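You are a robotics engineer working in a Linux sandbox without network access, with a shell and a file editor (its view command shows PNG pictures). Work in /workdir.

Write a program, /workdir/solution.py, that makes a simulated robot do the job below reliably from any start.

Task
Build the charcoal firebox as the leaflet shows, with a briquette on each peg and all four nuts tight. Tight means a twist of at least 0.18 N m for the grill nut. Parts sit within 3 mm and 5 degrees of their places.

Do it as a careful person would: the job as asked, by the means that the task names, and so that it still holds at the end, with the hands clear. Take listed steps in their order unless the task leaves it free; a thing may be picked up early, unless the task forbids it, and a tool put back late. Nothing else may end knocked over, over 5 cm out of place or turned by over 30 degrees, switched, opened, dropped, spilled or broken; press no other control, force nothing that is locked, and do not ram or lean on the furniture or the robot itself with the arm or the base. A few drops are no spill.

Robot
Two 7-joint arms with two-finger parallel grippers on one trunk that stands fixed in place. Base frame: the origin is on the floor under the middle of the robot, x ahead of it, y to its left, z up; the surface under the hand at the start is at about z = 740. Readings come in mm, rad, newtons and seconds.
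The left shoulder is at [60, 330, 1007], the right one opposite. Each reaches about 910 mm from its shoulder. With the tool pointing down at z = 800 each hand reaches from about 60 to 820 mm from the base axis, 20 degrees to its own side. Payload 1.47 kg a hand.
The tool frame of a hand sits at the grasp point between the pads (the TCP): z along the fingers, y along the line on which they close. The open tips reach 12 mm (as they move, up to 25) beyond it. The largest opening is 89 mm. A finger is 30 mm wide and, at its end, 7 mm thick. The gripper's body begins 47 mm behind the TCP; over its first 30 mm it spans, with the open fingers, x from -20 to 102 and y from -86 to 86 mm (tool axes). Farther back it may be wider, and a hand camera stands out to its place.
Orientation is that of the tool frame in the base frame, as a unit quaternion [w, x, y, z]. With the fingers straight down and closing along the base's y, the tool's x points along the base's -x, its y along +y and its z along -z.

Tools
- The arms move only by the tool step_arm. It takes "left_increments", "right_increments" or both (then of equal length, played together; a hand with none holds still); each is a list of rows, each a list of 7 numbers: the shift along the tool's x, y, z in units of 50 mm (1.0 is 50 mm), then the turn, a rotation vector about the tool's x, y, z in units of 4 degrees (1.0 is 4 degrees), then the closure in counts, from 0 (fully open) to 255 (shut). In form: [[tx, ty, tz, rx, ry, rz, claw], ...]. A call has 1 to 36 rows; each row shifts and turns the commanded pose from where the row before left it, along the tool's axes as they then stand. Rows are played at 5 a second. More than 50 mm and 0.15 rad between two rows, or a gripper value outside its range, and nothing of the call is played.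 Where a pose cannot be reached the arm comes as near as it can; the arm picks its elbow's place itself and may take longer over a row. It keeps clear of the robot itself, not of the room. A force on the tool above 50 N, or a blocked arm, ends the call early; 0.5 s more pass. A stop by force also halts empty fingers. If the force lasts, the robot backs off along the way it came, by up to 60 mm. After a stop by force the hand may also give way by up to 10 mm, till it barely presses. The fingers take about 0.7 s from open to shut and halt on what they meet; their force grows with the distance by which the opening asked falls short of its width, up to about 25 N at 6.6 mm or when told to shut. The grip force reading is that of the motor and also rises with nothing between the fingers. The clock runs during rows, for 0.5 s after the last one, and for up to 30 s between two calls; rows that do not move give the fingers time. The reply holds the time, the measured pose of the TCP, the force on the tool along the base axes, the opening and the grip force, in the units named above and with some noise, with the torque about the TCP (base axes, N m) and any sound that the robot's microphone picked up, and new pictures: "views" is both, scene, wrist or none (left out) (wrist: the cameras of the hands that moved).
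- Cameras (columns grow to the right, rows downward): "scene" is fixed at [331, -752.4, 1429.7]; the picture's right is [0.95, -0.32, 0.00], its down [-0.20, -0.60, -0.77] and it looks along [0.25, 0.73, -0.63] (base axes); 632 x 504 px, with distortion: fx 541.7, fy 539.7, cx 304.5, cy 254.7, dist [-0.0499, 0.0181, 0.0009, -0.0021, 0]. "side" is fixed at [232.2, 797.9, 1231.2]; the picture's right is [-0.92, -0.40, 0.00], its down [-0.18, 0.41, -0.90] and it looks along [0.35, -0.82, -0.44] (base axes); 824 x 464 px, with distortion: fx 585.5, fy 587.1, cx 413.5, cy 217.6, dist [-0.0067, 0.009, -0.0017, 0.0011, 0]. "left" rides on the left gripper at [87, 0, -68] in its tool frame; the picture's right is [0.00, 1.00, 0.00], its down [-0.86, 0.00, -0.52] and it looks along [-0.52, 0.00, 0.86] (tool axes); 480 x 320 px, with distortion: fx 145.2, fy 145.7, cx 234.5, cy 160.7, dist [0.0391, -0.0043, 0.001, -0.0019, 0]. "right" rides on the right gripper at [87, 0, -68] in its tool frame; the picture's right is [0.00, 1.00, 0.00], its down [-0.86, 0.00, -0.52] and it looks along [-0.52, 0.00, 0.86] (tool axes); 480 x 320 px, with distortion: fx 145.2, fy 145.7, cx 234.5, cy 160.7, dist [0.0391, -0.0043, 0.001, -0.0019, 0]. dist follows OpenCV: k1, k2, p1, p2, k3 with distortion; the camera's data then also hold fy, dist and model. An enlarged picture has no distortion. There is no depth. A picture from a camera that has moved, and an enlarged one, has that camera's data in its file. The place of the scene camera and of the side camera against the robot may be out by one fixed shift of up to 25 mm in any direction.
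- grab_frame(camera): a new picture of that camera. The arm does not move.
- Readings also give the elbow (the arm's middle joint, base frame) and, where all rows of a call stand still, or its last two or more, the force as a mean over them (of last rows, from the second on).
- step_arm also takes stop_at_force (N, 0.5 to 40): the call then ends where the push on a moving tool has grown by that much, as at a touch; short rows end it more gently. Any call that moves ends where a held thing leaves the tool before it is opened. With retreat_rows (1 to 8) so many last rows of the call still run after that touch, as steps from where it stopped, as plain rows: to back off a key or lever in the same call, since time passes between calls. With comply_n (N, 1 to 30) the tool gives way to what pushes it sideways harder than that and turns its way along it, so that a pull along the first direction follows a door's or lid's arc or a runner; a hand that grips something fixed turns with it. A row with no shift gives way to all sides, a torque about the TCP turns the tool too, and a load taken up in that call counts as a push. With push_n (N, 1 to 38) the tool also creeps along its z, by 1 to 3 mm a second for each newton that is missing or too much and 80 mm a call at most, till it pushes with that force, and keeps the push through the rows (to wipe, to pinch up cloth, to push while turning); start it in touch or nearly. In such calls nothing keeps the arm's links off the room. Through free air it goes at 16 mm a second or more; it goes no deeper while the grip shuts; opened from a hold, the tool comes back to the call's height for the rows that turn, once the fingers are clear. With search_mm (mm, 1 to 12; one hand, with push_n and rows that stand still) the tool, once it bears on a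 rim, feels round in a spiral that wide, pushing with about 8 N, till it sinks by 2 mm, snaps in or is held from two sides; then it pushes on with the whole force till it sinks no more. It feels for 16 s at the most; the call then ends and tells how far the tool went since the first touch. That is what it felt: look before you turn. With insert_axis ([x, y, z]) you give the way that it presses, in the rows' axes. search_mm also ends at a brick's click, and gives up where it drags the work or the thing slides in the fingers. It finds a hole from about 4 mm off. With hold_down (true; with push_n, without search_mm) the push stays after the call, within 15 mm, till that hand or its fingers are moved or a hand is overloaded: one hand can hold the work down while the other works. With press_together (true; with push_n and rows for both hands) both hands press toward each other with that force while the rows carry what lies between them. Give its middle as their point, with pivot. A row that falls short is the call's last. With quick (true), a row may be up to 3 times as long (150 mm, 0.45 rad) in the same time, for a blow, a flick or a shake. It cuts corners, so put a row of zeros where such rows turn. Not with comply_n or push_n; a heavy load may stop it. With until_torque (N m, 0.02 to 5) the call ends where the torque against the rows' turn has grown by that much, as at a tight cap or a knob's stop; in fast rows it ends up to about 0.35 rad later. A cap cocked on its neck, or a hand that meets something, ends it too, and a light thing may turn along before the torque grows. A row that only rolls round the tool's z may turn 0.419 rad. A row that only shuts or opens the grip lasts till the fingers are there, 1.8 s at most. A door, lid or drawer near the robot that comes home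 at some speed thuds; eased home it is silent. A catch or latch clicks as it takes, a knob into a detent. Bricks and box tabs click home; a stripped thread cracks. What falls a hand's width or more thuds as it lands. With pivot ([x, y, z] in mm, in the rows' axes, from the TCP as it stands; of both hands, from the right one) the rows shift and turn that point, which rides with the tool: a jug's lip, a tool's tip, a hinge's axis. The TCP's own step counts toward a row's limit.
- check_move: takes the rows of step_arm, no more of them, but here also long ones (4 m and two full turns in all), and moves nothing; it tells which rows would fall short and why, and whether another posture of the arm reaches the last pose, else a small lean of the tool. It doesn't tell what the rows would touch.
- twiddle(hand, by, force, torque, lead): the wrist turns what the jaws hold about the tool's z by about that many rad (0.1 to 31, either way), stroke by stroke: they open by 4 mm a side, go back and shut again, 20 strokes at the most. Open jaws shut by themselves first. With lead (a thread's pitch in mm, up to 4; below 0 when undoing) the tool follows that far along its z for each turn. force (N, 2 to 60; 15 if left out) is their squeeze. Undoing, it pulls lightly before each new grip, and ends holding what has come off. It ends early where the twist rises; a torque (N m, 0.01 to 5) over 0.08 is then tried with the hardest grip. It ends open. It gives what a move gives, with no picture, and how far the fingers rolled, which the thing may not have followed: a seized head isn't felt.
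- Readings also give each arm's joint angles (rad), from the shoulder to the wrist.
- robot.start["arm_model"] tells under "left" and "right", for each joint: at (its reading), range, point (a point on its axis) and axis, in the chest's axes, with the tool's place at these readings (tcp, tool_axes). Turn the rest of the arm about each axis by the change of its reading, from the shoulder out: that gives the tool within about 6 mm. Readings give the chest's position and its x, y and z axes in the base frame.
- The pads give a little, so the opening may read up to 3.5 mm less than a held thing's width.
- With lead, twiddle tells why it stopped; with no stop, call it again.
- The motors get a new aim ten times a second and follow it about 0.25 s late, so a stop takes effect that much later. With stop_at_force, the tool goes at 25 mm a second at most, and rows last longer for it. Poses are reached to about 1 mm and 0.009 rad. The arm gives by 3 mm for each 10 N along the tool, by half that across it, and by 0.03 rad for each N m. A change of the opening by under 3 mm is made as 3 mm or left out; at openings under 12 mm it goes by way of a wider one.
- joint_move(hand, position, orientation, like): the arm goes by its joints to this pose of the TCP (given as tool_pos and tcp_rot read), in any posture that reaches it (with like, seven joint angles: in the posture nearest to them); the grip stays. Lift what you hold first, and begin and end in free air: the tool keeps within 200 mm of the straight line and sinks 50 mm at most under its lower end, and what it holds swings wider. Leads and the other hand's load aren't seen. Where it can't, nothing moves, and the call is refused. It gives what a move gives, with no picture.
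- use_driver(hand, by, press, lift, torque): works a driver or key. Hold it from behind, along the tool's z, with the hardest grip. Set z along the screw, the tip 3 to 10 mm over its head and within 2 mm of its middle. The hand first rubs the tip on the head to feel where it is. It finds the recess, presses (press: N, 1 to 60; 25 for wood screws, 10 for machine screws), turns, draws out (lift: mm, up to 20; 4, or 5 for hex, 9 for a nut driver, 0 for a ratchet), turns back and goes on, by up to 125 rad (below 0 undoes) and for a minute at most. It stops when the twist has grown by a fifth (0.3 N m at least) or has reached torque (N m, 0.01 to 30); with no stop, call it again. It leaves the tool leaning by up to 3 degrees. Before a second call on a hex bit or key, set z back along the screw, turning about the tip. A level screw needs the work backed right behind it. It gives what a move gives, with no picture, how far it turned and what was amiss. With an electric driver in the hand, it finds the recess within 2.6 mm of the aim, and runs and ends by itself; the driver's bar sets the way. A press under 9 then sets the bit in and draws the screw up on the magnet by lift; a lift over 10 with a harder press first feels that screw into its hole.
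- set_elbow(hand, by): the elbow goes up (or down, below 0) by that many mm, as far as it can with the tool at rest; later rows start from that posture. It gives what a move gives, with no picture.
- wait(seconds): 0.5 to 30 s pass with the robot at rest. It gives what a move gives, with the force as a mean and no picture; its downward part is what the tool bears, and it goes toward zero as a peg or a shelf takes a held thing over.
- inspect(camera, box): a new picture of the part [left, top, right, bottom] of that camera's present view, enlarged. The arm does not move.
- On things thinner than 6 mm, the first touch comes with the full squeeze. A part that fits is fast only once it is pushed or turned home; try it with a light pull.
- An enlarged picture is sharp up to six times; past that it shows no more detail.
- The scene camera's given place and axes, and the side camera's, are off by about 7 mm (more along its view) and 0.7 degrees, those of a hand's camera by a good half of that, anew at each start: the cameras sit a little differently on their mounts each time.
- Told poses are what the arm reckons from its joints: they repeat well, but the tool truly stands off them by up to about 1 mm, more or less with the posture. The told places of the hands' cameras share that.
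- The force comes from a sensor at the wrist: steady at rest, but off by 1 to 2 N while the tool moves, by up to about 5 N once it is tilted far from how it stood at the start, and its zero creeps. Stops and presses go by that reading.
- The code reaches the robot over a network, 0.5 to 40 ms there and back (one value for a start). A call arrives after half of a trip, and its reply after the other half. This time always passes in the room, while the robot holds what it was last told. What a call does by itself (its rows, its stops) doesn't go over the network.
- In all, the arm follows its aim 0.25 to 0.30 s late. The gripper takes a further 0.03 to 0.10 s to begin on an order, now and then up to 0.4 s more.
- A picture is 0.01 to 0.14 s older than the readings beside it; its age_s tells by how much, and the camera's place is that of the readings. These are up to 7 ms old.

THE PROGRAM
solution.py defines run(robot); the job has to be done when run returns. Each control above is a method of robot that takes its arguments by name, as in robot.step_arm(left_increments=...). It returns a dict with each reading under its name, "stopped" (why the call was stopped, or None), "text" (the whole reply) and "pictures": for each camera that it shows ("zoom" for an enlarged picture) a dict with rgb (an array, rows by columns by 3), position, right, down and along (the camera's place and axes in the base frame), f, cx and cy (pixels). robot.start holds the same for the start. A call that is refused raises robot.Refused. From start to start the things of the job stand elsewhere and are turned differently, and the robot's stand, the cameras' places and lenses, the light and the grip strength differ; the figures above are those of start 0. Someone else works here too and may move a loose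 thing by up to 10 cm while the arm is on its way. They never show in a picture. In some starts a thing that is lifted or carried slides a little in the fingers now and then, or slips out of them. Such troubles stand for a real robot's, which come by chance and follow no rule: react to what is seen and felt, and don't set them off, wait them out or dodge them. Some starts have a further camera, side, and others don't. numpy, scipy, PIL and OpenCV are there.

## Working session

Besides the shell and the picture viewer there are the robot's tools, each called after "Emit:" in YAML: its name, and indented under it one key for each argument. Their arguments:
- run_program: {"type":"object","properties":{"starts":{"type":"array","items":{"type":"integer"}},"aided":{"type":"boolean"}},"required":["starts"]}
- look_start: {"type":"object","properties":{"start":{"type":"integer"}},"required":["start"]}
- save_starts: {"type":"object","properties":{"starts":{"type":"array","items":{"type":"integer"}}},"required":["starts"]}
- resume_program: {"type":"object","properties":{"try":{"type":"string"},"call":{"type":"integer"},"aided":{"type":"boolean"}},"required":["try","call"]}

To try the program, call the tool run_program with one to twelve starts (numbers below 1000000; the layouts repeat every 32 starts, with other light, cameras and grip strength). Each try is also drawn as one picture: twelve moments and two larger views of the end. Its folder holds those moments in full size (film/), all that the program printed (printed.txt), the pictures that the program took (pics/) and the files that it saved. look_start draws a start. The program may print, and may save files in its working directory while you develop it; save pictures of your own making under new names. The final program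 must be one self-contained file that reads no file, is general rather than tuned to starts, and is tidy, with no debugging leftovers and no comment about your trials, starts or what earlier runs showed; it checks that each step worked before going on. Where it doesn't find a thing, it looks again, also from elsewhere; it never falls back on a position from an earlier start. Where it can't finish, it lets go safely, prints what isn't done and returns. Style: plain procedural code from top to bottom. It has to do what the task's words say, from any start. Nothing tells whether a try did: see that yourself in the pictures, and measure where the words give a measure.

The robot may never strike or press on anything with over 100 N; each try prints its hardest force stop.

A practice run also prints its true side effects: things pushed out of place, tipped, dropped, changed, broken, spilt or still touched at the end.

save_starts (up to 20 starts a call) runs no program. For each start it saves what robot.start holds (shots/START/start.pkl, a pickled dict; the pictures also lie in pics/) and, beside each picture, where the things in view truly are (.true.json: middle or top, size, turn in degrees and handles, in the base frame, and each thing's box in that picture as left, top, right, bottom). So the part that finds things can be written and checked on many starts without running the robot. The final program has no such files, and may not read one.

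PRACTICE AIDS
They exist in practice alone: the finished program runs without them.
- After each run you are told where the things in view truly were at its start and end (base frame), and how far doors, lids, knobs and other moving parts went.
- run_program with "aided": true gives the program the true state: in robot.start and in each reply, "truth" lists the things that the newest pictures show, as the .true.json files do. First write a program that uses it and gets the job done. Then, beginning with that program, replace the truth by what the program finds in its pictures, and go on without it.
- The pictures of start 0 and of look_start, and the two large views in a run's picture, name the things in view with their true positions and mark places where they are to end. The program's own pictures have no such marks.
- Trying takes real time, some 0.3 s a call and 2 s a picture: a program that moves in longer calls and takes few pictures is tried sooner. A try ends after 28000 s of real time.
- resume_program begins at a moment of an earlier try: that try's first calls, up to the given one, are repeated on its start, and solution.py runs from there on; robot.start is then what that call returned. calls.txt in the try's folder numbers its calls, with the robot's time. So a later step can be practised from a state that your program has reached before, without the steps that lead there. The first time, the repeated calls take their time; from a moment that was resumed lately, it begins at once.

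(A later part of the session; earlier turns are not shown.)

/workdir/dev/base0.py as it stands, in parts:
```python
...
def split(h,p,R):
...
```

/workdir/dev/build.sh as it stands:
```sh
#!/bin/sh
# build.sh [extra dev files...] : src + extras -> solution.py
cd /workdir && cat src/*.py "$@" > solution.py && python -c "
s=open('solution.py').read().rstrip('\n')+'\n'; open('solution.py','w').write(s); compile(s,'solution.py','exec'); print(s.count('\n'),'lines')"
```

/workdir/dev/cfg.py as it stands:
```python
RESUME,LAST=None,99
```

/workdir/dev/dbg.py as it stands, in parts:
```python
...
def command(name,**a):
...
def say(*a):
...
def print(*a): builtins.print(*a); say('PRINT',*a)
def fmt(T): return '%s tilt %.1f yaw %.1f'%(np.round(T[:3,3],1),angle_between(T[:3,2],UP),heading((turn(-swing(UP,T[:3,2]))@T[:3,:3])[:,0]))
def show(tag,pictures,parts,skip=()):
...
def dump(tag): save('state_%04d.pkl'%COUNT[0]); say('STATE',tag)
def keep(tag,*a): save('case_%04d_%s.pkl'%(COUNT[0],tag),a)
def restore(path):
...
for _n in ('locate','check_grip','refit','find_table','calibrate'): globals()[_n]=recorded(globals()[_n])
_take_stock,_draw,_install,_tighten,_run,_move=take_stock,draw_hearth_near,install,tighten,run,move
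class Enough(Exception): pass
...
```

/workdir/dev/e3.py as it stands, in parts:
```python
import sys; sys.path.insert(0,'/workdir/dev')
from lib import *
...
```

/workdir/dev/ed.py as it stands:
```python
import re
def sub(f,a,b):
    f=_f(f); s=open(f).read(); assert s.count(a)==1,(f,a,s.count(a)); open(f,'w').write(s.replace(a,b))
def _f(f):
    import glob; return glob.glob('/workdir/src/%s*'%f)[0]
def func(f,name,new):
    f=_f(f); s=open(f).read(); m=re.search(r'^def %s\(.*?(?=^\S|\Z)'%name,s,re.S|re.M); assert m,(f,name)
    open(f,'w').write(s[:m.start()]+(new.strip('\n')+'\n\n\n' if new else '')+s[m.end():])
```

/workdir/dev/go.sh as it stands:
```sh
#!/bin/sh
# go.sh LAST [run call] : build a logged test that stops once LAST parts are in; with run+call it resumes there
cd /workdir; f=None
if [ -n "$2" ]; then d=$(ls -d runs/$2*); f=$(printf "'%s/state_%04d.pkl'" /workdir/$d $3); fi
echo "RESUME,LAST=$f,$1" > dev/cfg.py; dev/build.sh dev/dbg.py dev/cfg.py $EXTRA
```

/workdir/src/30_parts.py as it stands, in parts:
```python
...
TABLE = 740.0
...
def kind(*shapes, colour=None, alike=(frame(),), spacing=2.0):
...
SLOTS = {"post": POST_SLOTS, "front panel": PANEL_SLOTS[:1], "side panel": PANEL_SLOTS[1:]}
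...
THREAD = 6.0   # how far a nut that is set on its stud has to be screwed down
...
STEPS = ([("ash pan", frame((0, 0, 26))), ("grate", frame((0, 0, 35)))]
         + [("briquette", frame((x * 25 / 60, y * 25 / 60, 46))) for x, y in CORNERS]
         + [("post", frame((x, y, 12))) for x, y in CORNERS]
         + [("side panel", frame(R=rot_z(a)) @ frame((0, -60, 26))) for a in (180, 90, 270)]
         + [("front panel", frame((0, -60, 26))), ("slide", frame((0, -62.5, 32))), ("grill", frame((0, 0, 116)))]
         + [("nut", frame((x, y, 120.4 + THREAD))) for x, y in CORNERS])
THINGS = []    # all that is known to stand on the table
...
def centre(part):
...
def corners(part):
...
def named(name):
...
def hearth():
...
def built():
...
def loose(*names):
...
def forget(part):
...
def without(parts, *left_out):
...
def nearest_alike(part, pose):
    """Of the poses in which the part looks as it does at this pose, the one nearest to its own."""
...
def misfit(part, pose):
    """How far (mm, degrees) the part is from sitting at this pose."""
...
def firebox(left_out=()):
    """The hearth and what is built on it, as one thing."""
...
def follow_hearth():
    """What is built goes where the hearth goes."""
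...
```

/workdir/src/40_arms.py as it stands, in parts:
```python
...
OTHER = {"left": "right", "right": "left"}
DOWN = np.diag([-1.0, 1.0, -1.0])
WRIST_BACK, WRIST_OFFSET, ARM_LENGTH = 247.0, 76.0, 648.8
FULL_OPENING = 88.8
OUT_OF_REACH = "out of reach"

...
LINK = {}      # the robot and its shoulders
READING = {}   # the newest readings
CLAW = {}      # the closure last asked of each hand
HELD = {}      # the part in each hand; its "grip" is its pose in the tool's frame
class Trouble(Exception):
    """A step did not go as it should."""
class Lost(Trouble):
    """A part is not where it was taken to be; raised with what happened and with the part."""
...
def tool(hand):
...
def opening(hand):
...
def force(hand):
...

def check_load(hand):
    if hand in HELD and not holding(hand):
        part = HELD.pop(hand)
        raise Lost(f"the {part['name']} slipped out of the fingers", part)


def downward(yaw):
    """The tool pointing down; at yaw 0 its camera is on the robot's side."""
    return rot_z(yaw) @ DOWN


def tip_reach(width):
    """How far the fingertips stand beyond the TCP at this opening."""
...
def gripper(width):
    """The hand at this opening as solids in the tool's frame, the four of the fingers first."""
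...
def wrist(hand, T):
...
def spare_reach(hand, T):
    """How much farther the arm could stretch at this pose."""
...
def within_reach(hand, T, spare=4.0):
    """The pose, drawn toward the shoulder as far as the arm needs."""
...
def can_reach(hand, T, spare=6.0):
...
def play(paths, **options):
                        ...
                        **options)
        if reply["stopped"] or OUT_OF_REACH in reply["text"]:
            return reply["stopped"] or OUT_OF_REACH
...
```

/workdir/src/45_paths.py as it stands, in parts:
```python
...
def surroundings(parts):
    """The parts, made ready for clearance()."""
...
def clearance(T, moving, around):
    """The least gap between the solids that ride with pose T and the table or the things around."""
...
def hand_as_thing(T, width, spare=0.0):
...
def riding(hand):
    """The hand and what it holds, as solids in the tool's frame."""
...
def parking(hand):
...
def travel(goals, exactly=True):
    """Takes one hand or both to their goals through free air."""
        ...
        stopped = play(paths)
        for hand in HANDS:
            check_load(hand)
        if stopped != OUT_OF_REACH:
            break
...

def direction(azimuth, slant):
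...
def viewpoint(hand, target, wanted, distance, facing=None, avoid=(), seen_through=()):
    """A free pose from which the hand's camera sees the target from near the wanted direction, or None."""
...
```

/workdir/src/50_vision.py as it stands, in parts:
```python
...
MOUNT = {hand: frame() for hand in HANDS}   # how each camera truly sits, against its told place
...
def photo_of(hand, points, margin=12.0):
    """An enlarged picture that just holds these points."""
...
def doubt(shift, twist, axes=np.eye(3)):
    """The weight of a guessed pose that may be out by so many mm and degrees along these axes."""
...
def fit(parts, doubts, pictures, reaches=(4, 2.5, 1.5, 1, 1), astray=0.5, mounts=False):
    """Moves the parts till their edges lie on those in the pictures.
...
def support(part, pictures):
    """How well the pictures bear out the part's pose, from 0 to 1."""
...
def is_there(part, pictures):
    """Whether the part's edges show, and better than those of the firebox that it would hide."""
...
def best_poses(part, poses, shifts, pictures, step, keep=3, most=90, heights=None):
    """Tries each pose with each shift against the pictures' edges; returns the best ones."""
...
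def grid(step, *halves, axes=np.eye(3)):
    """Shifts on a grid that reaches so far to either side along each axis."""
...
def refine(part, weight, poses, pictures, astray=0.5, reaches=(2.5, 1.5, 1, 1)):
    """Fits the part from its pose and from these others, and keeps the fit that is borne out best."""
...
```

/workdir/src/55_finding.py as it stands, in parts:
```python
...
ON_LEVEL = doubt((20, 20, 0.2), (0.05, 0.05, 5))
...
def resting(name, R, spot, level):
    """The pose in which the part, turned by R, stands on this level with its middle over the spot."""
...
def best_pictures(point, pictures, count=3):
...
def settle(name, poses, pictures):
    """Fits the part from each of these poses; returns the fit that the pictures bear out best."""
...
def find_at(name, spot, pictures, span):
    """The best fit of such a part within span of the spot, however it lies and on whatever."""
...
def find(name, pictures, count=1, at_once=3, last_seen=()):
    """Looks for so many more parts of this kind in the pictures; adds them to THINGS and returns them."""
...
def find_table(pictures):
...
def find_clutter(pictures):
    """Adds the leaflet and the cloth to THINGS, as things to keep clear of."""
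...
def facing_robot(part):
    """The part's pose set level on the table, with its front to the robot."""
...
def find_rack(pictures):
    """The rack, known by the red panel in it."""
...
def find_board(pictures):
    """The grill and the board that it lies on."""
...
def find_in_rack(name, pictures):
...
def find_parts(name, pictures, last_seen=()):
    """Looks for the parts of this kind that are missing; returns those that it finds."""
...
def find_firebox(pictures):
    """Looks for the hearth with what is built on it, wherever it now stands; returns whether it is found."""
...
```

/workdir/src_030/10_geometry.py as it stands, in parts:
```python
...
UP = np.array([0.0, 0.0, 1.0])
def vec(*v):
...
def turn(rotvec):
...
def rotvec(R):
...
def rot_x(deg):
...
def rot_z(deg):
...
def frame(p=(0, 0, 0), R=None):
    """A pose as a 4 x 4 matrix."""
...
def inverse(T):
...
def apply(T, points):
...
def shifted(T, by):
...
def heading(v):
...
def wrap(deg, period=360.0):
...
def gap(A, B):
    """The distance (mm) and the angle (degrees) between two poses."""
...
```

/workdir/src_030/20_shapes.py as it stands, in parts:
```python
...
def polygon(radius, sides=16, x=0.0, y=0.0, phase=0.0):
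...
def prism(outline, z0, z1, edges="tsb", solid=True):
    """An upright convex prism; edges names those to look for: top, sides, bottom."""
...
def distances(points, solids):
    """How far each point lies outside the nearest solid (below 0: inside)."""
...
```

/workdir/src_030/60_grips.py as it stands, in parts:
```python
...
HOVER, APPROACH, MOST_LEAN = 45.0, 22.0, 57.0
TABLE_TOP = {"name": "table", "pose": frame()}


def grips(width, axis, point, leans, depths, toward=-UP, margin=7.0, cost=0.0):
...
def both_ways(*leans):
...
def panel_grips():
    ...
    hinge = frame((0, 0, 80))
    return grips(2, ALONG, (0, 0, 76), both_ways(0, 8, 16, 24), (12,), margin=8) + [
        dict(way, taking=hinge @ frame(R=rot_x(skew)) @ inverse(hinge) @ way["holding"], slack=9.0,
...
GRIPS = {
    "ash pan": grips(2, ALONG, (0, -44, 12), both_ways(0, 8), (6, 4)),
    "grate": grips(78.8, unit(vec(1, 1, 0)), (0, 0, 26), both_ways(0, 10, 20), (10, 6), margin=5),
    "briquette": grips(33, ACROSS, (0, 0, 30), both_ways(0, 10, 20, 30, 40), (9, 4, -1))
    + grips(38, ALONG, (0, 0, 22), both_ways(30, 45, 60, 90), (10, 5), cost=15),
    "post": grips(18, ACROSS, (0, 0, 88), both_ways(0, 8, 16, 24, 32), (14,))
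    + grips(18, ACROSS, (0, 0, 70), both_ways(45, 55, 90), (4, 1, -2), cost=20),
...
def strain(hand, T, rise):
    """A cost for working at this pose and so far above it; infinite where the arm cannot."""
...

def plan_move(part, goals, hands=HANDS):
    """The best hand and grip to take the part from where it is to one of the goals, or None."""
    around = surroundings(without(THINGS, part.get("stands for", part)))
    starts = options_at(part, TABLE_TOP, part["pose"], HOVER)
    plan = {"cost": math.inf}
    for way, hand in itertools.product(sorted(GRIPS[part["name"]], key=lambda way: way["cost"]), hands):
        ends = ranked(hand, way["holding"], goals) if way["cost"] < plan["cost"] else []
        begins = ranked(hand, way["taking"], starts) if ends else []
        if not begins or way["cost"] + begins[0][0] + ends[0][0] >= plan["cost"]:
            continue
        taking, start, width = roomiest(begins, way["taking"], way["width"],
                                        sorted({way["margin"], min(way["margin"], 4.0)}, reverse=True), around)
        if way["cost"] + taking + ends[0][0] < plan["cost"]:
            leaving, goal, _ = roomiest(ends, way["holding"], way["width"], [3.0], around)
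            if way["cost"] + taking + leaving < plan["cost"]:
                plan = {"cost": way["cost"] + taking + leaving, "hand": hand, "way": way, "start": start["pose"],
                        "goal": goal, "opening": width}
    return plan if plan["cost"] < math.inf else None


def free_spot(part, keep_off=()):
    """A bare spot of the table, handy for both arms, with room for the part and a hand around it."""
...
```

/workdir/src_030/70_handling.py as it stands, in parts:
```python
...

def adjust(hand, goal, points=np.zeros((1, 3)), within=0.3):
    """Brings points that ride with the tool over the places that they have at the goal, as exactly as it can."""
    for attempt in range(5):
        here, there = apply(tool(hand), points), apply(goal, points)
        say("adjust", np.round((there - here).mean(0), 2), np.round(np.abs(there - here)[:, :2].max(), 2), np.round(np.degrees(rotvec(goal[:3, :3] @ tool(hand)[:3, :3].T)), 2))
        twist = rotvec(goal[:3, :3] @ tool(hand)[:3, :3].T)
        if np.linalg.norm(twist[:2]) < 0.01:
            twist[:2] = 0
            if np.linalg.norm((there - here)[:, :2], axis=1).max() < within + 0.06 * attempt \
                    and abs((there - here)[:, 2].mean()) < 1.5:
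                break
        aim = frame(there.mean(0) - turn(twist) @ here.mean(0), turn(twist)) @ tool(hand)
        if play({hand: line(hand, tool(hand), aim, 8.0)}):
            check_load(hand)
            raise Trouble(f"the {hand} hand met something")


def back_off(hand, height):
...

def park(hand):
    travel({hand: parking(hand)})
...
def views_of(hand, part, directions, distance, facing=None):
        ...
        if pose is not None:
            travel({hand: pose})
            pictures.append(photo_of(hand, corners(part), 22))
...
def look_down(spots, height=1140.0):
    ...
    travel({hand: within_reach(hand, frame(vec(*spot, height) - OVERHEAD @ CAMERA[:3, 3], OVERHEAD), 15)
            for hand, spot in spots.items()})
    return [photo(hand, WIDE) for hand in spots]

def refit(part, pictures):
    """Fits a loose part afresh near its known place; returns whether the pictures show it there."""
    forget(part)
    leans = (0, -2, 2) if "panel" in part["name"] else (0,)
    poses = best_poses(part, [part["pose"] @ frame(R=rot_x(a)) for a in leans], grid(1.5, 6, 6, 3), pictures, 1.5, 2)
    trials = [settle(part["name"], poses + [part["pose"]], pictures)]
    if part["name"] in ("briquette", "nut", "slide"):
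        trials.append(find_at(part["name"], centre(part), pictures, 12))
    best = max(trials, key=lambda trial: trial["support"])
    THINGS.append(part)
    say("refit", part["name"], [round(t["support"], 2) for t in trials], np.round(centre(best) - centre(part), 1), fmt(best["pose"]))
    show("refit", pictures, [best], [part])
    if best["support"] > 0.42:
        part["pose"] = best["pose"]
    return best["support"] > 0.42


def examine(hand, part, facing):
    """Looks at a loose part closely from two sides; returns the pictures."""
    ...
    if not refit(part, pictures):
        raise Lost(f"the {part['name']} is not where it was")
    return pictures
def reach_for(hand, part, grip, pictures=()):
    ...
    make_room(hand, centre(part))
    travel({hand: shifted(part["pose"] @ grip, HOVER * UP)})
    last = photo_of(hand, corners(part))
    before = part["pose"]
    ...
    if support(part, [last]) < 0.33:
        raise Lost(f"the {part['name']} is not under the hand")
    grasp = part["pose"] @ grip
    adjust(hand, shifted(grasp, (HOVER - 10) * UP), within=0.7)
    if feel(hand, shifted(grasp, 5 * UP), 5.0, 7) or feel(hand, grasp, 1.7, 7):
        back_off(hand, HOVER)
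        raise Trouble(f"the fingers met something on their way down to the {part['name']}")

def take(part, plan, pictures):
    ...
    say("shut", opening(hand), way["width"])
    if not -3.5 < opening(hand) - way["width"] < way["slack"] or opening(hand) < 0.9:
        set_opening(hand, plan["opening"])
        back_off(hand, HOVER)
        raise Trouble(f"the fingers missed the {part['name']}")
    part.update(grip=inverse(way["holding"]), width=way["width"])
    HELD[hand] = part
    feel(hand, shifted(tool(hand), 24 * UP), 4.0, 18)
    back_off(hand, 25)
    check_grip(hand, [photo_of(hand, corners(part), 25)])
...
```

```bash
cd /workdir && cp -r src src_mid && cat > /tmp/e.py <<'EOF'
import sys; sys.path.insert(0,'/workdir/dev')
from ed import *
# ---- 40
func('40','holding','')
func('40','check_load','''
def check_load(hand):
    if hand in HELD and opening(hand) < max(HELD[hand]["width"] - 7, EMPTY):
        command("wait", seconds=1.0)
        name = HELD[hand]["name"]
        if opening(hand) < EMPTY:
            raise Lost(f"the {name} slipped out of the fingers", HELD.pop(hand))
        HELD[hand]["width"] = opening(hand)
        raise Trouble(f"the {name} has turned in the fingers")
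''')
sub('40','FULL_OPENING = 88.8\n','FULL_OPENING, EMPTY = 88.8, 0.9\n')
sub('40','''        if reply["stopped"] or OUT_OF_REACH in reply["text"]:''','''        for hand in HANDS:
            check_load(hand)
        if reply["stopped"] or OUT_OF_REACH in reply["text"]:''')
sub('45','''        for hand in HANDS:
            check_load(hand)
''','')
# ---- 60
sub('60','both_ways(0, 8, 16, 24), (12,), margin=8)','both_ways(0, 8, 16, 24), (22, 12), margin=8)')
sub('60','both_ways(0, 8, 16, 24, 32), (14,))','both_ways(0, 8, 16, 24, 32), (22, 14))')
sub('60','''TABLE_TOP = {"name": "table", "pose": frame()}
''','''TABLE_TOP = {"name": "table", "pose": frame()}
SETBACKS = []  # the hands and grips with which the present step has gone wrong
''')
func('60','plan_move','''
def plan_move(part, goals, hands=HANDS):
    """The best hand and grip to take the part from where it is to one of the goals, or None."""
    around = surroundings(without(THINGS, part.get("stands for", part)))
    starts = options_at(part, TABLE_TOP, part["pose"], HOVER)
    plan = {"cost": math.inf}
    for way, hand in itertools.product(sorted(GRIPS[part["name"]], key=lambda way: way["cost"]), hands):
        cost = way["cost"] + sum((4 + 8 * (way is failed)) * (hand == by) for by, failed in SETBACKS)
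        ends = ranked(hand, way["holding"], goals) if cost < plan["cost"] else []
        begins = ranked(hand, way["taking"], starts) if ends else []
        if not begins or cost + begins[0][0] + ends[0][0] >= plan["cost"]:
            continue
        taking, start, width = roomiest(begins, way["taking"], way["width"],
                                        sorted({way["margin"], min(way["margin"], 4.0)}, reverse=True), around)
        if cost + taking + ends[0][0] < plan["cost"]:
            leaving, goal, _ = roomiest(ends, way["holding"], way["width"], [3.0], around)
            if cost + taking + leaving < plan["cost"]:
                plan = {"cost": cost + taking + leaving, "hand": hand, "way": way, "start": start["pose"],
                        "goal": goal, "opening": width}
    return plan if plan["cost"] < math.inf else None
''')
# ---- 70
func('70','adjust','''
def adjust(hand, goal, points=np.zeros((1, 3)), within=0.3):
    """Brings points that ride with the tool over their places at the goal; returns whether the way was free."""
    for attempt in range(5):
        here, there = apply(tool(hand), points), apply(goal, points)
        say("adjust", np.round((there - here).mean(0), 2), np.round(np.abs(there - here)[:, :2].max(), 2), np.round(np.degrees(rotvec(goal[:3, :3] @ tool(hand)[:3, :3].T)), 2))
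        twist = rotvec(goal[:3, :3] @ tool(hand)[:3, :3].T)
        if np.linalg.norm(twist[:2]) < 0.01:
            twist[:2] = 0
            if np.linalg.norm((there - here)[:, :2], axis=1).max() < within + 0.06 * attempt \\
                    and abs((there - here)[:, 2].mean()) < 1.5:
                break
        aim = frame(there.mean(0) - turn(twist) @ here.mean(0), turn(twist)) @ tool(hand)
        if feel(hand, aim, 5.0, 8):
            return False
    return True
''')
sub('70','''def park(hand):''','''def come_down(hand, goal):
    """Takes the hand to a pose over its work, the last stretch by feel."""
    travel({hand: shifted(goal, 20 * UP)})
    if feel(hand, goal, 5.0, 7):
        back_off(hand, 25)


def park(hand):''')
sub('70','travel({hand: pose})','travel({hand: pose}, exactly=False)')
sub('70','''            for hand, spot in spots.items()})''','''            for hand, spot in spots.items()}, exactly=False)''')
func('70','refit','''
def refit(part, pictures):
    """Fits a loose part afresh near its known place; returns whether the pictures show it there."""
    forget(part)
    leans = (0, -2, 2) if "panel" in part["name"] else (0,)
    poses = best_poses(part, [part["pose"] @ frame(R=rot_x(a)) for a in leans], grid(1.5, 6, 6, 3), pictures, 1.5, 2)
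    trials = [settle(part["name"], poses + [part["pose"]], pictures)]
    if part["name"] in ("briquette", "nut", "slide"):
        trials.append(find_at(part["name"], centre(part), pictures, 12))
    best = max(trials, key=lambda trial: trial["support"])
    found = is_there(best, pictures)
    THINGS.append(part)
    say("refit", part["name"], [round(t["support"], 2) for t in trials], np.round(centre(best) - centre(part), 1), fmt(best["pose"]))
    show("refit", pictures, [best], [part])
    if found:
        part["pose"] = best["pose"]
    return found
''')
sub('70','''is not where it was")''','''is not where it was", part)''')
sub('70','''is not under the hand")''','''is not under the hand", part)''')
sub('70','''    travel({hand: shifted(part["pose"] @ grip, HOVER * UP)})
''','''    come_down(hand, shifted(part["pose"] @ grip, HOVER * UP))
''')
sub('70','''    adjust(hand, shifted(grasp, (HOVER - 10) * UP), within=0.7)
    if feel(hand, shifted(grasp, 5 * UP), 5.0, 7) or feel(hand, grasp, 1.7, 7):
        back_off(hand, HOVER)
''','''    if not adjust(hand, shifted(grasp, (HOVER - 10) * UP), within=0.7) \\
            or feel(hand, shifted(grasp, 5 * UP), 5.0, 7) or feel(hand, grasp, 1.7, 7):
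''')
sub('70','''or opening(hand) < 0.9:
        set_opening(hand, plan["opening"])
        back_off(hand, HOVER)
''','''or opening(hand) < EMPTY:
        set_opening(hand, plan["opening"])
''')
sub('70','''    feel(hand, shifted(tool(hand), 24 * UP), 4.0, 18)
''','''    feel(hand, shifted(tool(hand), 24 * UP), 4.0, 18)
''')
sub('70','''    check_load(hand)
    part, T = HELD[hand], tool(hand)''','''    check_load(hand)
    part, T = HELD[hand], tool(hand)''')
EOF
python /tmp/e.py && cat > src/80_building.py <<'EOF'
# ---------------------------------------------------------------- putting parts in

# How far above its seat each part first meets what guides it, and what that is.
ENTRY = {"ash pan": 4, "grate": 7, "briquette": 26, "post": 14, "side panel": 90, "front panel": 90, "slide": 42,
         "grill": 16, "nut": 11.6 - THREAD}
GUIDES = {"grate": "ash pan", "briquette": "grate", "side panel": "post", "front panel": "post",
          "slide": "front panel", "grill": "post", "nut": "post"}
PLATES = ("side panel", "front panel", "slide")
PITCH, TIGHT = 1.0, 0.2
ASIDE = [(0, 0), (1.2, 0), (-1.2, 0), (0, 1.2), (0, -1.2)]
ASIDE_OF_PLATES = [(0, y) for y in (0, 0.6, -0.6, 1.2, -1.2)]


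def find_firebox_again(hand):
    """Looks from above for the firebox, first around its old place and then all over the table."""
    park(OTHER[hand])
    spot = centre(hearth())[:2]
    pictures = [p for aside in ((-110, 30), (10, -30)) for p in look_down({hand: spot + aside})]
    keep("firebox", pictures)
    if not find_firebox(pictures) and not any(find_firebox(survey(*manner)) for manner in SURVEYS):
        raise Trouble("the hearth is not to be found")


def guides_of(name, place):
    reach = {"nut": 10, "side panel": 70, "front panel": 70}.get(name, 100)
    return [part for part in built()
            if part["name"] == GUIDES.get(name) and np.linalg.norm((part["place"] - place)[:2, 3]) < reach]


def guided(pose, guides):
    """The pose, shifted and turned as far as its guides stand off their places."""
    if not guides:
        return pose
    due, found = [], []
    for part in guides:
        top = part["corners"][part["corners"][:, 2] > part["corners"][:, 2].max() - 45]
        due.append(apply(nearest_alike(part, hearth()["pose"] @ part["place"]), top)[:, :2] @ (1, 1j))
        found.append(apply(part["pose"], top)[:, :2] @ (1, 1j))
    due, found = np.concatenate(due), np.concatenate(found)
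    R = rot_z(np.angle(np.vdot(due - due.mean(), found - found.mean()), deg=True))
    return frame(vec(found.mean().real, found.mean().imag, 0) - R @ vec(due.mean().real, due.mean().imag, 0), R) @ pose


def watch(hand, seat, rise):
    """Sets the other hand's camera where it sees this hand's part go in, from its own side."""
    other, part = OTHER[hand], HELD[hand]
    side, T = 1 if other == "left" else -1, seat @ inverse(part["grip"])
    azimuth = side * np.clip(120 + wrap(side * heading(T[:3, 1]) - 120, 180), 75, 140)
    target = apply(seat, part["middle"])
    target[2] = apply(seat, part["corners"])[:, 2].min() + rise - 8
    working = [hand_as_thing(shifted(T, height * UP), part["width"], 10.0) for height in (0, rise, rise + 80)]
    pose = viewpoint(other, target, direction(azimuth, 55), 330, avoid=working, seen_through=built() + [part])
    travel({other: parking(other) if pose is None else pose}, exactly=False)


def locate(base, parts, pictures, hand, least=0.36):
    """Measures the base, these parts on it and what the hand holds, all against each other.

    Returns whether the pictures show the base near where it was.
    """
    held, astray = [HELD[hand]] if hand in HELD else [], trust(hand, pictures)
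    before = base["pose"] = frame(base["pose"][:3, 3], rot_z(heading(base["pose"][:, 0])))
    whole = firebox() if base is hearth() else dict(base, members=[base])
    turned = [before @ frame(R=rot_z(a)) for a in (-1.5, 0, 1.5)]
    poses = best_poses(whole, turned, grid(0.8, 6, 6, 0), pictures, 0.8, keep=2, most=300)
    if refine(whole, doubt((1.5, 1.5, 0.5), (0.1, 0.1, 0.5)), poses, pictures, astray) < least:
        say("base lost", whole["support"]); show("lost", pictures, [whole])
        return False
    base["pose"], seen = whole["pose"], whole["support"]
    follow_hearth()
    for part in parts:
        refine(part, doubt((1, 1, 0.5), 1), best_poses(part, [part["pose"]], grid(0.7, 4, 4, 0), pictures, 0.7),
               pictures, astray)
    whole = firebox(parts) if base is hearth() else whole
    fit([whole] + parts + held, [doubt((0.7, 0.7, 0.4), (0.1, 0.1, 0.3))] + [doubt((1, 1, 0.5), 1)] * len(parts)
        + [doubt((1, 0.7, 1), 1, tool(hand)[:3, :3])] * len(held), pictures, (2, 1.5, 1, 1), astray)
    base["pose"] = whole["pose"]
    for part in parts:
        part["sits"] = inverse(base["pose"]) @ part["pose"]
    follow_hearth()
    for part in held:
        part["grip"] = inverse(tool(hand)) @ part["pose"]
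    say("build", np.round(gap(before, base["pose"]), 2), round(seen, 2), [round(support(p, pictures), 2) for p in parts + held],
        np.round(pictures[-1]["shift"], 1), [np.round((p["sits"] - p["place"])[:3, 3], 1) for p in parts if "place" in p])
    show("build", pictures, [whole] + parts + held)
    return True


def check_room(hand, seat):
    """Makes sure that the hand, as it now holds the part, can bring it to this seat."""
    part = HELD[hand]
    T = seat @ inverse(part["grip"])
    room = clearance(T, gripper(part["width"]), surroundings(without(THINGS, part)))
    say("room", round(room, 1), round(spare_reach(hand, T)))
    if not can_reach(hand, T, 0.0) or room < -0.5:
        raise Trouble(f"the {part['name']} sits badly in the fingers")


def line_up(hand, goal):
    """Holds the part over its place and measures both by the cameras of both hands.

    Returns the poses in which the part enters its guides and in which it is seated.
    """
    part, base, rise = HELD[hand], goal["base"], goal["rise"]
    guides = guides_of(part["name"], goal["place"]) if base is hearth() else []
    stand_off = frame((0, -8 if part["name"] == "slide" else 0, 0))
    for least in (0.42, 0.37, 0.32):
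        seat = base["pose"] @ goal["place"]
        check_room(hand, seat)
        make_room(hand, seat[:3, 3])
        come_down(hand, shifted(seat, rise * UP) @ stand_off @ inverse(part["grip"]))
        watch(hand, seat, rise)
        mouth = apply(seat, part["middle"])
        mouth[2] = corners(part)[:, 2].min() - APPROACH
        pictures = [photo_of(h, np.r_[corners(part), mouth + grid(45, 45, 45, 0)]) for h in (hand, OTHER[hand])]
        check_grip(hand, pictures)
        if locate(base, guides, pictures, hand, least if base is hearth() else 0.3):
            seat = base["pose"] @ goal["place"]
            check_room(hand, seat)
            entry = shifted(guided(seat, guides), (rise - APPROACH) * UP)
            return entry, seat if "panel" in part["name"] else guided(seat, guides)
        if base is hearth():
            back_off(hand, HOVER)
            find_firebox_again(OTHER[hand])
    raise Trouble(f"the {base['name']} is not to be seen under the {part['name']}")


def lower(hand, entry, seat):
    """Lowers the held part, trying a little to each side where it meets a rim; returns whether it is seated."""
    part = HELD[hand]
    height = corners(part)[:, 2]
    leading = apply(part["grip"], part["corners"][height < height.min() + 3])
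    depth = entry[2, 3] - seat[2, 3]
    for aside in ASIDE_OF_PLATES if part["name"] in PLATES else ASIDE:
        above = shifted(entry, entry[:3, :3] @ vec(*aside, 3))
        if not adjust(hand, above @ inverse(part["grip"]), leading) and part["pose"][2, 3] > above[2, 3] + 3:
            return False
        lined_up = inverse(above) @ tool(hand)
        met = feel(hand, shifted(above, -(3 + min(7, depth + 2)) * UP) @ lined_up, 1.2, 5)
        say("peck", aside, round(part["pose"][2, 3] - entry[2, 3], 1))
        if part["pose"][2, 3] < entry[2, 3] - min(2.5, depth / 2):
            break
        back_off(hand, above[2, 3] - part["pose"][2, 3])
    else:
        return False
    if not met and depth > 12:
        met = feel(hand, shifted(seat, 4 * UP) @ lined_up, 4.0, 6)
    if not met and depth > 5:
        feel(hand, shifted(seat, -2 * UP) @ lined_up, 1.0, 6)
    say("short", round(part["pose"][2, 3] - seat[2, 3], 1))
    return part["pose"][2, 3] < seat[2, 3] + 2


def check_seat(hand, part, base, place, pictures):
    """Measures a part that lies near its place; on the hearth it counts as built in only if it sits right."""
    if not locate(base, [part], pictures, hand) or not is_there(part, pictures):
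        return False
    distance, angle = misfit(part, base["pose"] @ place)
    say("seat", part["name"], round(support(part, pictures), 2), round(distance, 1), round(angle, 1))
    if distance > 2.7 or angle > (10 if part["name"] == "nut" else 4.5):
        return False
    if base is hearth():
        part.update(place=place, sits=inverse(base["pose"]) @ part["pose"])
    return True


def put_in(hand, goal):
    """Lowers the held part into its place, lets go, and looks how it sits."""
    part = HELD[hand]
    for attempt in range(3):
        if attempt == 2 and goal["base"] is hearth():
            back_off(hand, HOVER)
            find_firebox_again(OTHER[hand])
        entry, seat = line_up(hand, goal)
        if lower(hand, entry, seat):
            let_go(hand)
            part["pose"] = seat
            check_seat(hand, part, goal["base"], goal["place"], [photo_of(h, corners(part), 30) for h in (hand, OTHER[hand])])
            return
        feel(hand, shifted(tool(hand), max(8.0, entry[2, 3] + 10 - part["pose"][2, 3]) * UP), 4.0, 15)
    raise Trouble(f"the {part['name']} would not go in")


def set_down(hand, goal):
    part = HELD[hand]
    make_room(hand, goal["pose"][:3, 3])
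    come_down(hand, shifted(goal["pose"], goal["rise"] * UP) @ inverse(part["grip"]))
    check_grip(hand, [photo_of(hand, corners(part), 25)])
    T = goal["pose"] @ inverse(part["grip"])
    if adjust(hand, shifted(T, 15 * UP), within=1.5) and not feel(hand, shifted(T, 6 * UP), 4.0, 5):
        feel(hand, shifted(T, -1.5 * UP), 1.0, 3)
    let_go(hand, 4.0)


def deliver(hand, goal):
    if goal["base"] is TABLE_TOP:
        set_down(hand, goal)
    else:
        put_in(hand, goal)


def put_back(hand):
    """Frees the hand of a part that it could not put in."""
    part = HELD[hand]
    check_grip(hand, [photo_of(hand, corners(part), 25)])
    grip, around = inverse(part["grip"]), surroundings(without(THINGS, part))
    as_held = resting(part["name"], part["pose"][:3, :3], free_spot(part), TABLE)
    options = [option for _, options in stopovers(part) for option in options]
    options += options_at(part, TABLE_TOP, as_held, 30, 200)
    goal = roomiest(ranked(hand, grip, options), grip, part["width"], [3.0], around)[1]
    deliver(hand, goal or options[-len(part["alike"])])


def lay_down(hand):
    """Lowers the held part straight down till something bears it, and lets go."""
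    feel(hand, shifted(tool(hand), (TABLE - corners(HELD[hand])[:, 2].min()) * UP), 4.0, 4)
    let_go(hand)


def screw_down(hand):
    """Turns the nut between the open fingers till it is tight; returns whether the twist was reached."""
    for lead in (PITCH, PITCH, PITCH, 0.0):
        reply = command("twiddle", hand=hand, by=14.0, lead=lead, torque=TIGHT, force=60.0 if lead == 0 else 15.0)
        say("twiddle", reply["stopped"], reply["text"].split("chest axes")[1].split("\n", 1)[1].replace("\n", " / "))
        if "torque" in (reply["stopped"] or ""):
            reply = command("twiddle", hand=hand, by=1.2, torque=1.3 * TIGHT, force=60.0)
            say("twiddle", reply["stopped"], reply["text"].split("chest axes")[1].split("\n", 1)[1].replace("\n", " / "))
            return True
    return False


def side_views(hand, part):
    """Pictures of a part on the hearth from two sides."""
    toward_arm = heading(LINK[hand] - centre(part))
    slant = 50 if part["name"] == "nut" else 35
    return views_of(hand, part, [direction(toward_arm + a, slant) for a in (-45, 45)], 180 + 1.5 * part["radius"])


def tighten(nut):
    """Screws down a nut that is set on its stud, and looks whether it went all the way."""
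    home = shifted(nut["place"], -THREAD * UP)
    grip = shifted(GRIPS["nut"][0]["holding"], -0.5 * UP)
    upright = options_at(nut, hearth(), shifted(home, (nut["sits"] - home)[:3, 3]), HOVER)
    choices = [(cost + np.linalg.norm(tool(hand)[:3, 3] - centre(nut)) / 20, hand, option["pose"])
               for hand in HANDS for cost, option in ranked(hand, grip, upright)]
    if not choices:
        raise Trouble("no hand gets at the nut")
    _, hand, nut["pose"] = min(choices, key=lambda choice: choice[0])
    park(OTHER[hand])
    set_opening(hand, 36)
    reach_for(hand, nut, grip)
    twisted = screw_down(hand)
    back_off(hand, HOVER)
    pictures = side_views(hand, nut)
    refine(nut, doubt(1.0, 0.2), best_poses(nut, [hearth()["pose"] @ home], grid(0.8, 3, 3, 8), pictures, 0.8), pictures)
    nut["sits"] = inverse(hearth()["pose"]) @ nut["pose"]
    locate(hearth(), [nut], pictures, hand)
    say("nut", twisted, round(nut["support"], 2), np.round((nut["sits"] - home)[:3, 3], 1))
    if not twisted or gap(nut["sits"], home)[0] > 2.7:
        raise Trouble("a nut is not tight yet")
    nut["tight"] = True


EOF
cat > src/85_survey.py <<'EOF'
# ---------------------------------------------------------------- the job

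STATIONS = [((470, 470), (480, -90)), ((730, 450), (740, -100)), ((730, 180), (760, -370)), ((470, 180), (480, -370))]
SURVEYS = [(vec(0, 0), 1140.0), (vec(-70, 60), 1100.0), (vec(-30, -70), 1170.0)]
HANDY = 525.0   # with the hearth so far ahead, a hand that points straight down reaches all of it
HOOK_OPENING, HOOK_GAP = 60.0, 7.0
MOVABLE = ("ash pan", "grate", "briquette", "slide", "nut")


def survey(aside, height):
    """Pictures of the whole table."""
    return [picture for spots in STATIONS for picture in look_down(dict(zip(HANDS, aside + spots)), height)]


def calibrate(overview):
    """Finds how the cameras sit on the hands, from the hearth seen at three turns of each wrist."""
    base, pictures = hearth(), []
    base["pose"] = facing_robot(base)
    for hand, side in zip(HANDS, (1, -1)):
        for azimuth, slant, yaw in ((90, 28, 90), (180, 10, 180), (180, 35, 270)):
            pictures += views_of(hand, base, [direction(azimuth * side, slant)], 300, frame(R=downward(yaw * side)))
    fit([base], [ON_LEVEL], pictures, (16, 12, 8, 6, 4, 2.5, 1.5, 1), mounts=True)
    fit([base], [ON_LEVEL], pictures + overview, (3, 2, 1.5, 1, 1), mounts=True)
    say("calibrate", [round(support(base, [p]), 2) for p in pictures], fmt(base["pose"]), [fmt(m) for m in MOUNT.values()])
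    return pictures


def take_stock(aside, height):
    """Looks the table over and finds what stands on it."""
    THINGS.clear()
    MOUNT.update({hand: frame() for hand in HANDS})
    overview = survey(aside, height)
    find_table(overview)
    find_clutter(overview)
    if not find("hearth", overview, at_once=1):
        raise Trouble("the hearth is not to be seen")
    close_ups = calibrate(overview)
    if min(support(hearth(), [picture]) for picture in close_ups) < 0.3:
        raise Trouble("the close pictures of the hearth do not agree")
    find_rack(overview)
    for name in SLOTS:
        find_in_rack(name, overview)
    find_board(overview)
    if not named("rack") or not named("grill"):
        raise Trouble("the rack and the grill are not both to be seen")
    fixed = named("hearth") + named("rack") + named("board")
    fit(fixed, [ON_LEVEL] * len(fixed), close_ups + overview, (3, 2, 1.5, 1, 1), mounts=True)
    for name in MOVABLE:
        find_parts(name, overview)


def look_everywhere(name, last_seen=()):
    """Looks the whole table over again, from one set of places after another, till a loose part of this kind shows."""
    for manner in SURVEYS:
        pictures = survey(*manner)
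        say("look everywhere", name); keep("everywhere", pictures, name, last_seen)
        find_firebox(pictures)
        for part in loose(*MOVABLE):
            views = best_pictures(centre(part), pictures)
            if views and not refit(part, views):
                forget(part)
        for other in {name, *MOVABLE}:
            find_parts(other, pictures, last_seen if other == name else ())
        if loose(name):
            return


def find_again(part):
    """Looks for a part around the spot where it was last, and then all over the table."""
    name, spot = part["name"], centre(part)
    hand = "left" if spot[1] > 40 else "right"
    make_room(hand, spot)
    pictures = [p for aside in ((-70, 50), (-10, -50), (50, 40)) for p in look_down({hand: spot[:2] + aside}, 1070.0)]
    say("look around", name, spot); keep("around", pictures, name, [spot])
    if not find_parts(name, pictures, [spot]):
        look_everywhere(name, [spot])


def rise():
    """Lifts the hands straight up out of their work."""
    for hand in HANDS:
        if clearance(tool(hand), riding(hand), surroundings(without(THINGS, HELD.get(hand)))) < 15:
            feel(hand, within_reach(hand, shifted(tool(hand), HOVER * UP)), 5.0, 18)


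def attempt(step, *arguments):
    """Does a step; after trouble it frees the hands and finds what was lost. Returns whether the step went well."""
    lost = []
    for mishaps in range(6):
        try:
            if not mishaps:
                step(*arguments)
                return True
            rise()
            for hand in list(HELD):
                (put_back if mishaps < 4 else lay_down)(hand)
            while lost:
                find_again(lost.pop())
            return False
        except Lost as loss:
            print(f"Looking again, as {loss.args[0]}.")
            forget(loss.args[1])
            lost.append(loss.args[1])
        except Trouble as trouble:
            print(f"Trying again, as {trouble}.")
    return False


def move(part, goals):
    """One pick and place that brings the part to one of the goals, or to a stop on the way there."""
    plan = next_move(part, goals)
    hand = plan["hand"] if plan else "left" if centre(part)[1] > 0 else "right"
    pictures = examine(hand, part, plan["start"] @ plan["way"]["taking"] if plan else None)
    plan = next_move(part, goals, [hand])
    if not plan:
        raise Trouble(f"no hand gets at the {part['name']}")
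    say("plan", part["name"], plan["hand"], round(plan["cost"], 1), plan["opening"], fmt(plan["start"] @ plan["way"]["taking"] @ frame(R=DOWN)), plan["goal"]["base"]["name"], fmt(plan["goal"]["pose"] @ plan["way"]["holding"] @ frame(R=DOWN)))
    try:
        take(part, plan, pictures)
        deliver(plan["hand"], plan["goal"])
    except Trouble as trouble:
        if not isinstance(trouble, Lost):
            SETBACKS.append((plan["hand"], plan["way"]))
        raise


def standing_in(zone, parts):
    return [part for part in parts if distances(apply(part["pose"], part["cloud"]), zone["solids"]).min() < 0]


def zone_around(points, margin):
    """The space over these points and so far around them."""
    rim = cv2.convexHull((points[:, None, :2] + polygon(margin, 8)).reshape(-1, 2).astype(np.float32))[:, 0]
    return {"pose": frame(), **kind(prism(rim.astype(float), TABLE - 10, TABLE + 100, ""), spacing=50.0)}


def clear_away(zone, names):
    """Sets a loose part of these kinds that lies in the zone down elsewhere; returns whether there was one."""
    blocking = standing_in(zone, loose(*names))
    for part in blocking[:1]:
        move(part, [o for _, options in stopovers(part, [zone]) for o in options if o["base"] is TABLE_TOP])
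    return bool(blocking)


def free_pull():
    """The longest useful shift of the hearth toward the robot that leaves the boards and the cloth alone, or None."""
    outline, fixed = corners(hearth()), named("rack") + named("board") + named("cloth")
    for pull, aside in itertools.product(np.arange(centre(hearth())[0] - HANDY, 40, -10), (0, 12, -12, 24, -24)):
        shift = vec(-pull, aside, 0)
        if not standing_in(zone_around(np.r_[outline + 0.1 * shift, outline + shift], 5.0), fixed):
            return shift
    return None


def best_hook(shift):
    """The hand, and its pose on the hearth, to pull the hearth by its far edge with both fingers; or None."""
    base, touch, choices = hearth(), vec(-16, 0, tip_reach(HOOK_OPENING) - 18), []
    around = surroundings(without(THINGS, base))
    for hand, lean, aside in itertools.product(HANDS, range(0, 41, 8), (0, -12, 12)):
        R = rot_x(lean) @ downward(-90)
        hook = frame(vec(aside, 75 + HOOK_GAP, 26) - R @ touch, R)
        T = base["pose"] @ hook
        room = min(clearance(shifted(T, height * UP), gripper(HOOK_OPENING), around) for height in (0, HOVER))
        cost = strain(hand, T, HOVER + 20) + strain(hand, shifted(T, shift), HOVER) + abs(aside) / 4 + 2 * max(0.0, 7 - room)
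        say("hook", hand, lean, aside, round(room, 1), round(cost, 1)) if not aside else None
        if room > 1 and cost < math.inf:
            choices.append((cost, hand, hook))
    return min(choices, key=lambda choice: choice[0])[1:] if choices else None


def draw_hearth_near():
    """Slides a hearth that stands too far off toward the robot; returns whether there was anything to do."""
    base, shift = hearth(), free_pull()
    choice = None if shift is None else best_hook(shift)
    if choice is None:
        return False
    if clear_away(zone_around(np.r_[corners(base), corners(base) + shift], 20.0), MOVABLE):
        return True
    hand, hook = choice
    make_room(hand, centre(base), centre(base) + shift)
    set_opening(hand, HOOK_OPENING)
    come_down(hand, shifted(base["pose"] @ hook, HOVER * UP))
    if locate(base, [], [photo_of(hand, corners(base))], hand, 0.42):
        start, behind = base["pose"] @ hook, HOOK_GAP * base["pose"][:3, 1]
        if not feel(hand, start, 3.0, 6):
            feel(hand, shifted(start, shift - behind), 5.0, 25)
            say("drawn", force(hand), shift, (tool(hand) - start)[:3, 3])
            feel(hand, shifted(tool(hand), behind), 3.0, 10)
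            base["pose"] = shifted(base["pose"], (tool(hand) - start)[:3, 3] * (1, 1, 0))
            follow_hearth()
        back_off(hand, HOVER)
    find_firebox_again(hand)
    return True


def part_at(name, place):
    """The part that is built in at this place, or None."""
    return next((part for part in built() if part["name"] == name
                 and np.allclose(*[apply(T, part["middle"]) for T in (part["place"], place)])), None)


def steps_left():
    parts = [part_at(name, place) for name, place in STEPS]
    return [step for step, part in zip(STEPS, parts) if not part or part["name"] == "nut" and "tight" not in part]


def advance(name, place):
    """Does the next thing that this step needs."""
    if part_at(name, place):
        tighten(part_at(name, place))
        return
    for part in loose(name):
        if misfit(part, hearth()["pose"] @ place)[0] < 10:
            hand = "left" if centre(part)[1] > 0 else "right"
            if not check_seat(hand, part, hearth(), place, side_views(hand, part)):
                move(part, options_at(part, hearth(), place, ENTRY[name] + APPROACH))
            return
    if not loose(name):
        look_everywhere(name)
        return
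    if name == "slide" and any(clear_away(zone_around(corners(stand), 18.0), ("briquette", "nut"))
                               for stand in named("slide's stand")):
        return
    parts = sorted(loose(name), key=lambda part: centre(part)[0])
    goals = options_at(parts[0], hearth(), place, ENTRY[name] + APPROACH)
    move(next((part for part in parts if next_move(part, goals)), parts[0]), goals)


def do_step(name, place):
    """Works at one step of the leaflet, afresh after each mishap; returns whether it got done."""
    SETBACKS.clear()
    for _ in range(6):
        if free_pull() is not None:
            attempt(draw_hearth_near)
    for tries in range(1, 16):
        attempt(advance, name, place)
        if not steps_left() or steps_left()[0][1] is not place:
            return True
        if tries % 5 == 0:
            attempt(look_everywhere, name)
    return False


def run(robot):
    chest = vec(*robot.start["chest position"])
    LINK.update(robot=robot, left=chest + (60, 330, 0), right=chest + (60, -330, 0), lenses=robot.start["pictures"])
    READING.update(robot.start)
    CLAW.update(left=0.0, right=0.0)
    if any(attempt(take_stock, *manner) for manner in SURVEYS):
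        while steps_left() and do_step(*steps_left()[0]):
            pass
    for hand in HANDS:
        attempt(park, hand)
    if steps_left():
        print(f"Not done: {', '.join(name for name, _ in steps_left())}.")
    else:
        print("The firebox is built and its four nuts are tight.")


EOF
python - <<'EOF'
s=open('/workdir/dev/dbg.py').read()
i=s.index('_take_stock,_draw,_install')
s=s[:i]+'''_take_stock,_do_step,_run,_advance,_draw=take_stock,do_step,run,advance,draw_hearth_near
class Enough(Exception): pass
def take_stock(*a):
    if RESUME: restore(RESUME)
    else:
        _take_stock(*a); dump('stock'); say('THINGS',[(t['name'],np.round(centre(t)).astype(int).tolist()) for t in THINGS])
def do_step(name,place):
    if len(STEPS)-len(steps_left())>=LAST: raise Enough()
    say('STEP',len(STEPS)-len(steps_left()),name)
    return _do_step(name,place)
def advance(name,place):
    dump('advance '+name); return _advance(name,place)
def draw_hearth_near():
    dump('draw'); return _draw()
import glob
def run(robot):
    robot.start.setdefault('pictures',{})
    try: _run(robot)
    except Enough: pass
    except Exception:
        say(traceback.format_exc()); keep('crash'); builtins.print(traceback.format_exc()[-300:])
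'''
open('/workdir/dev/dbg.py','w').write(s)
EOF
dev/go.sh 99
```

```text
2165 lines
```

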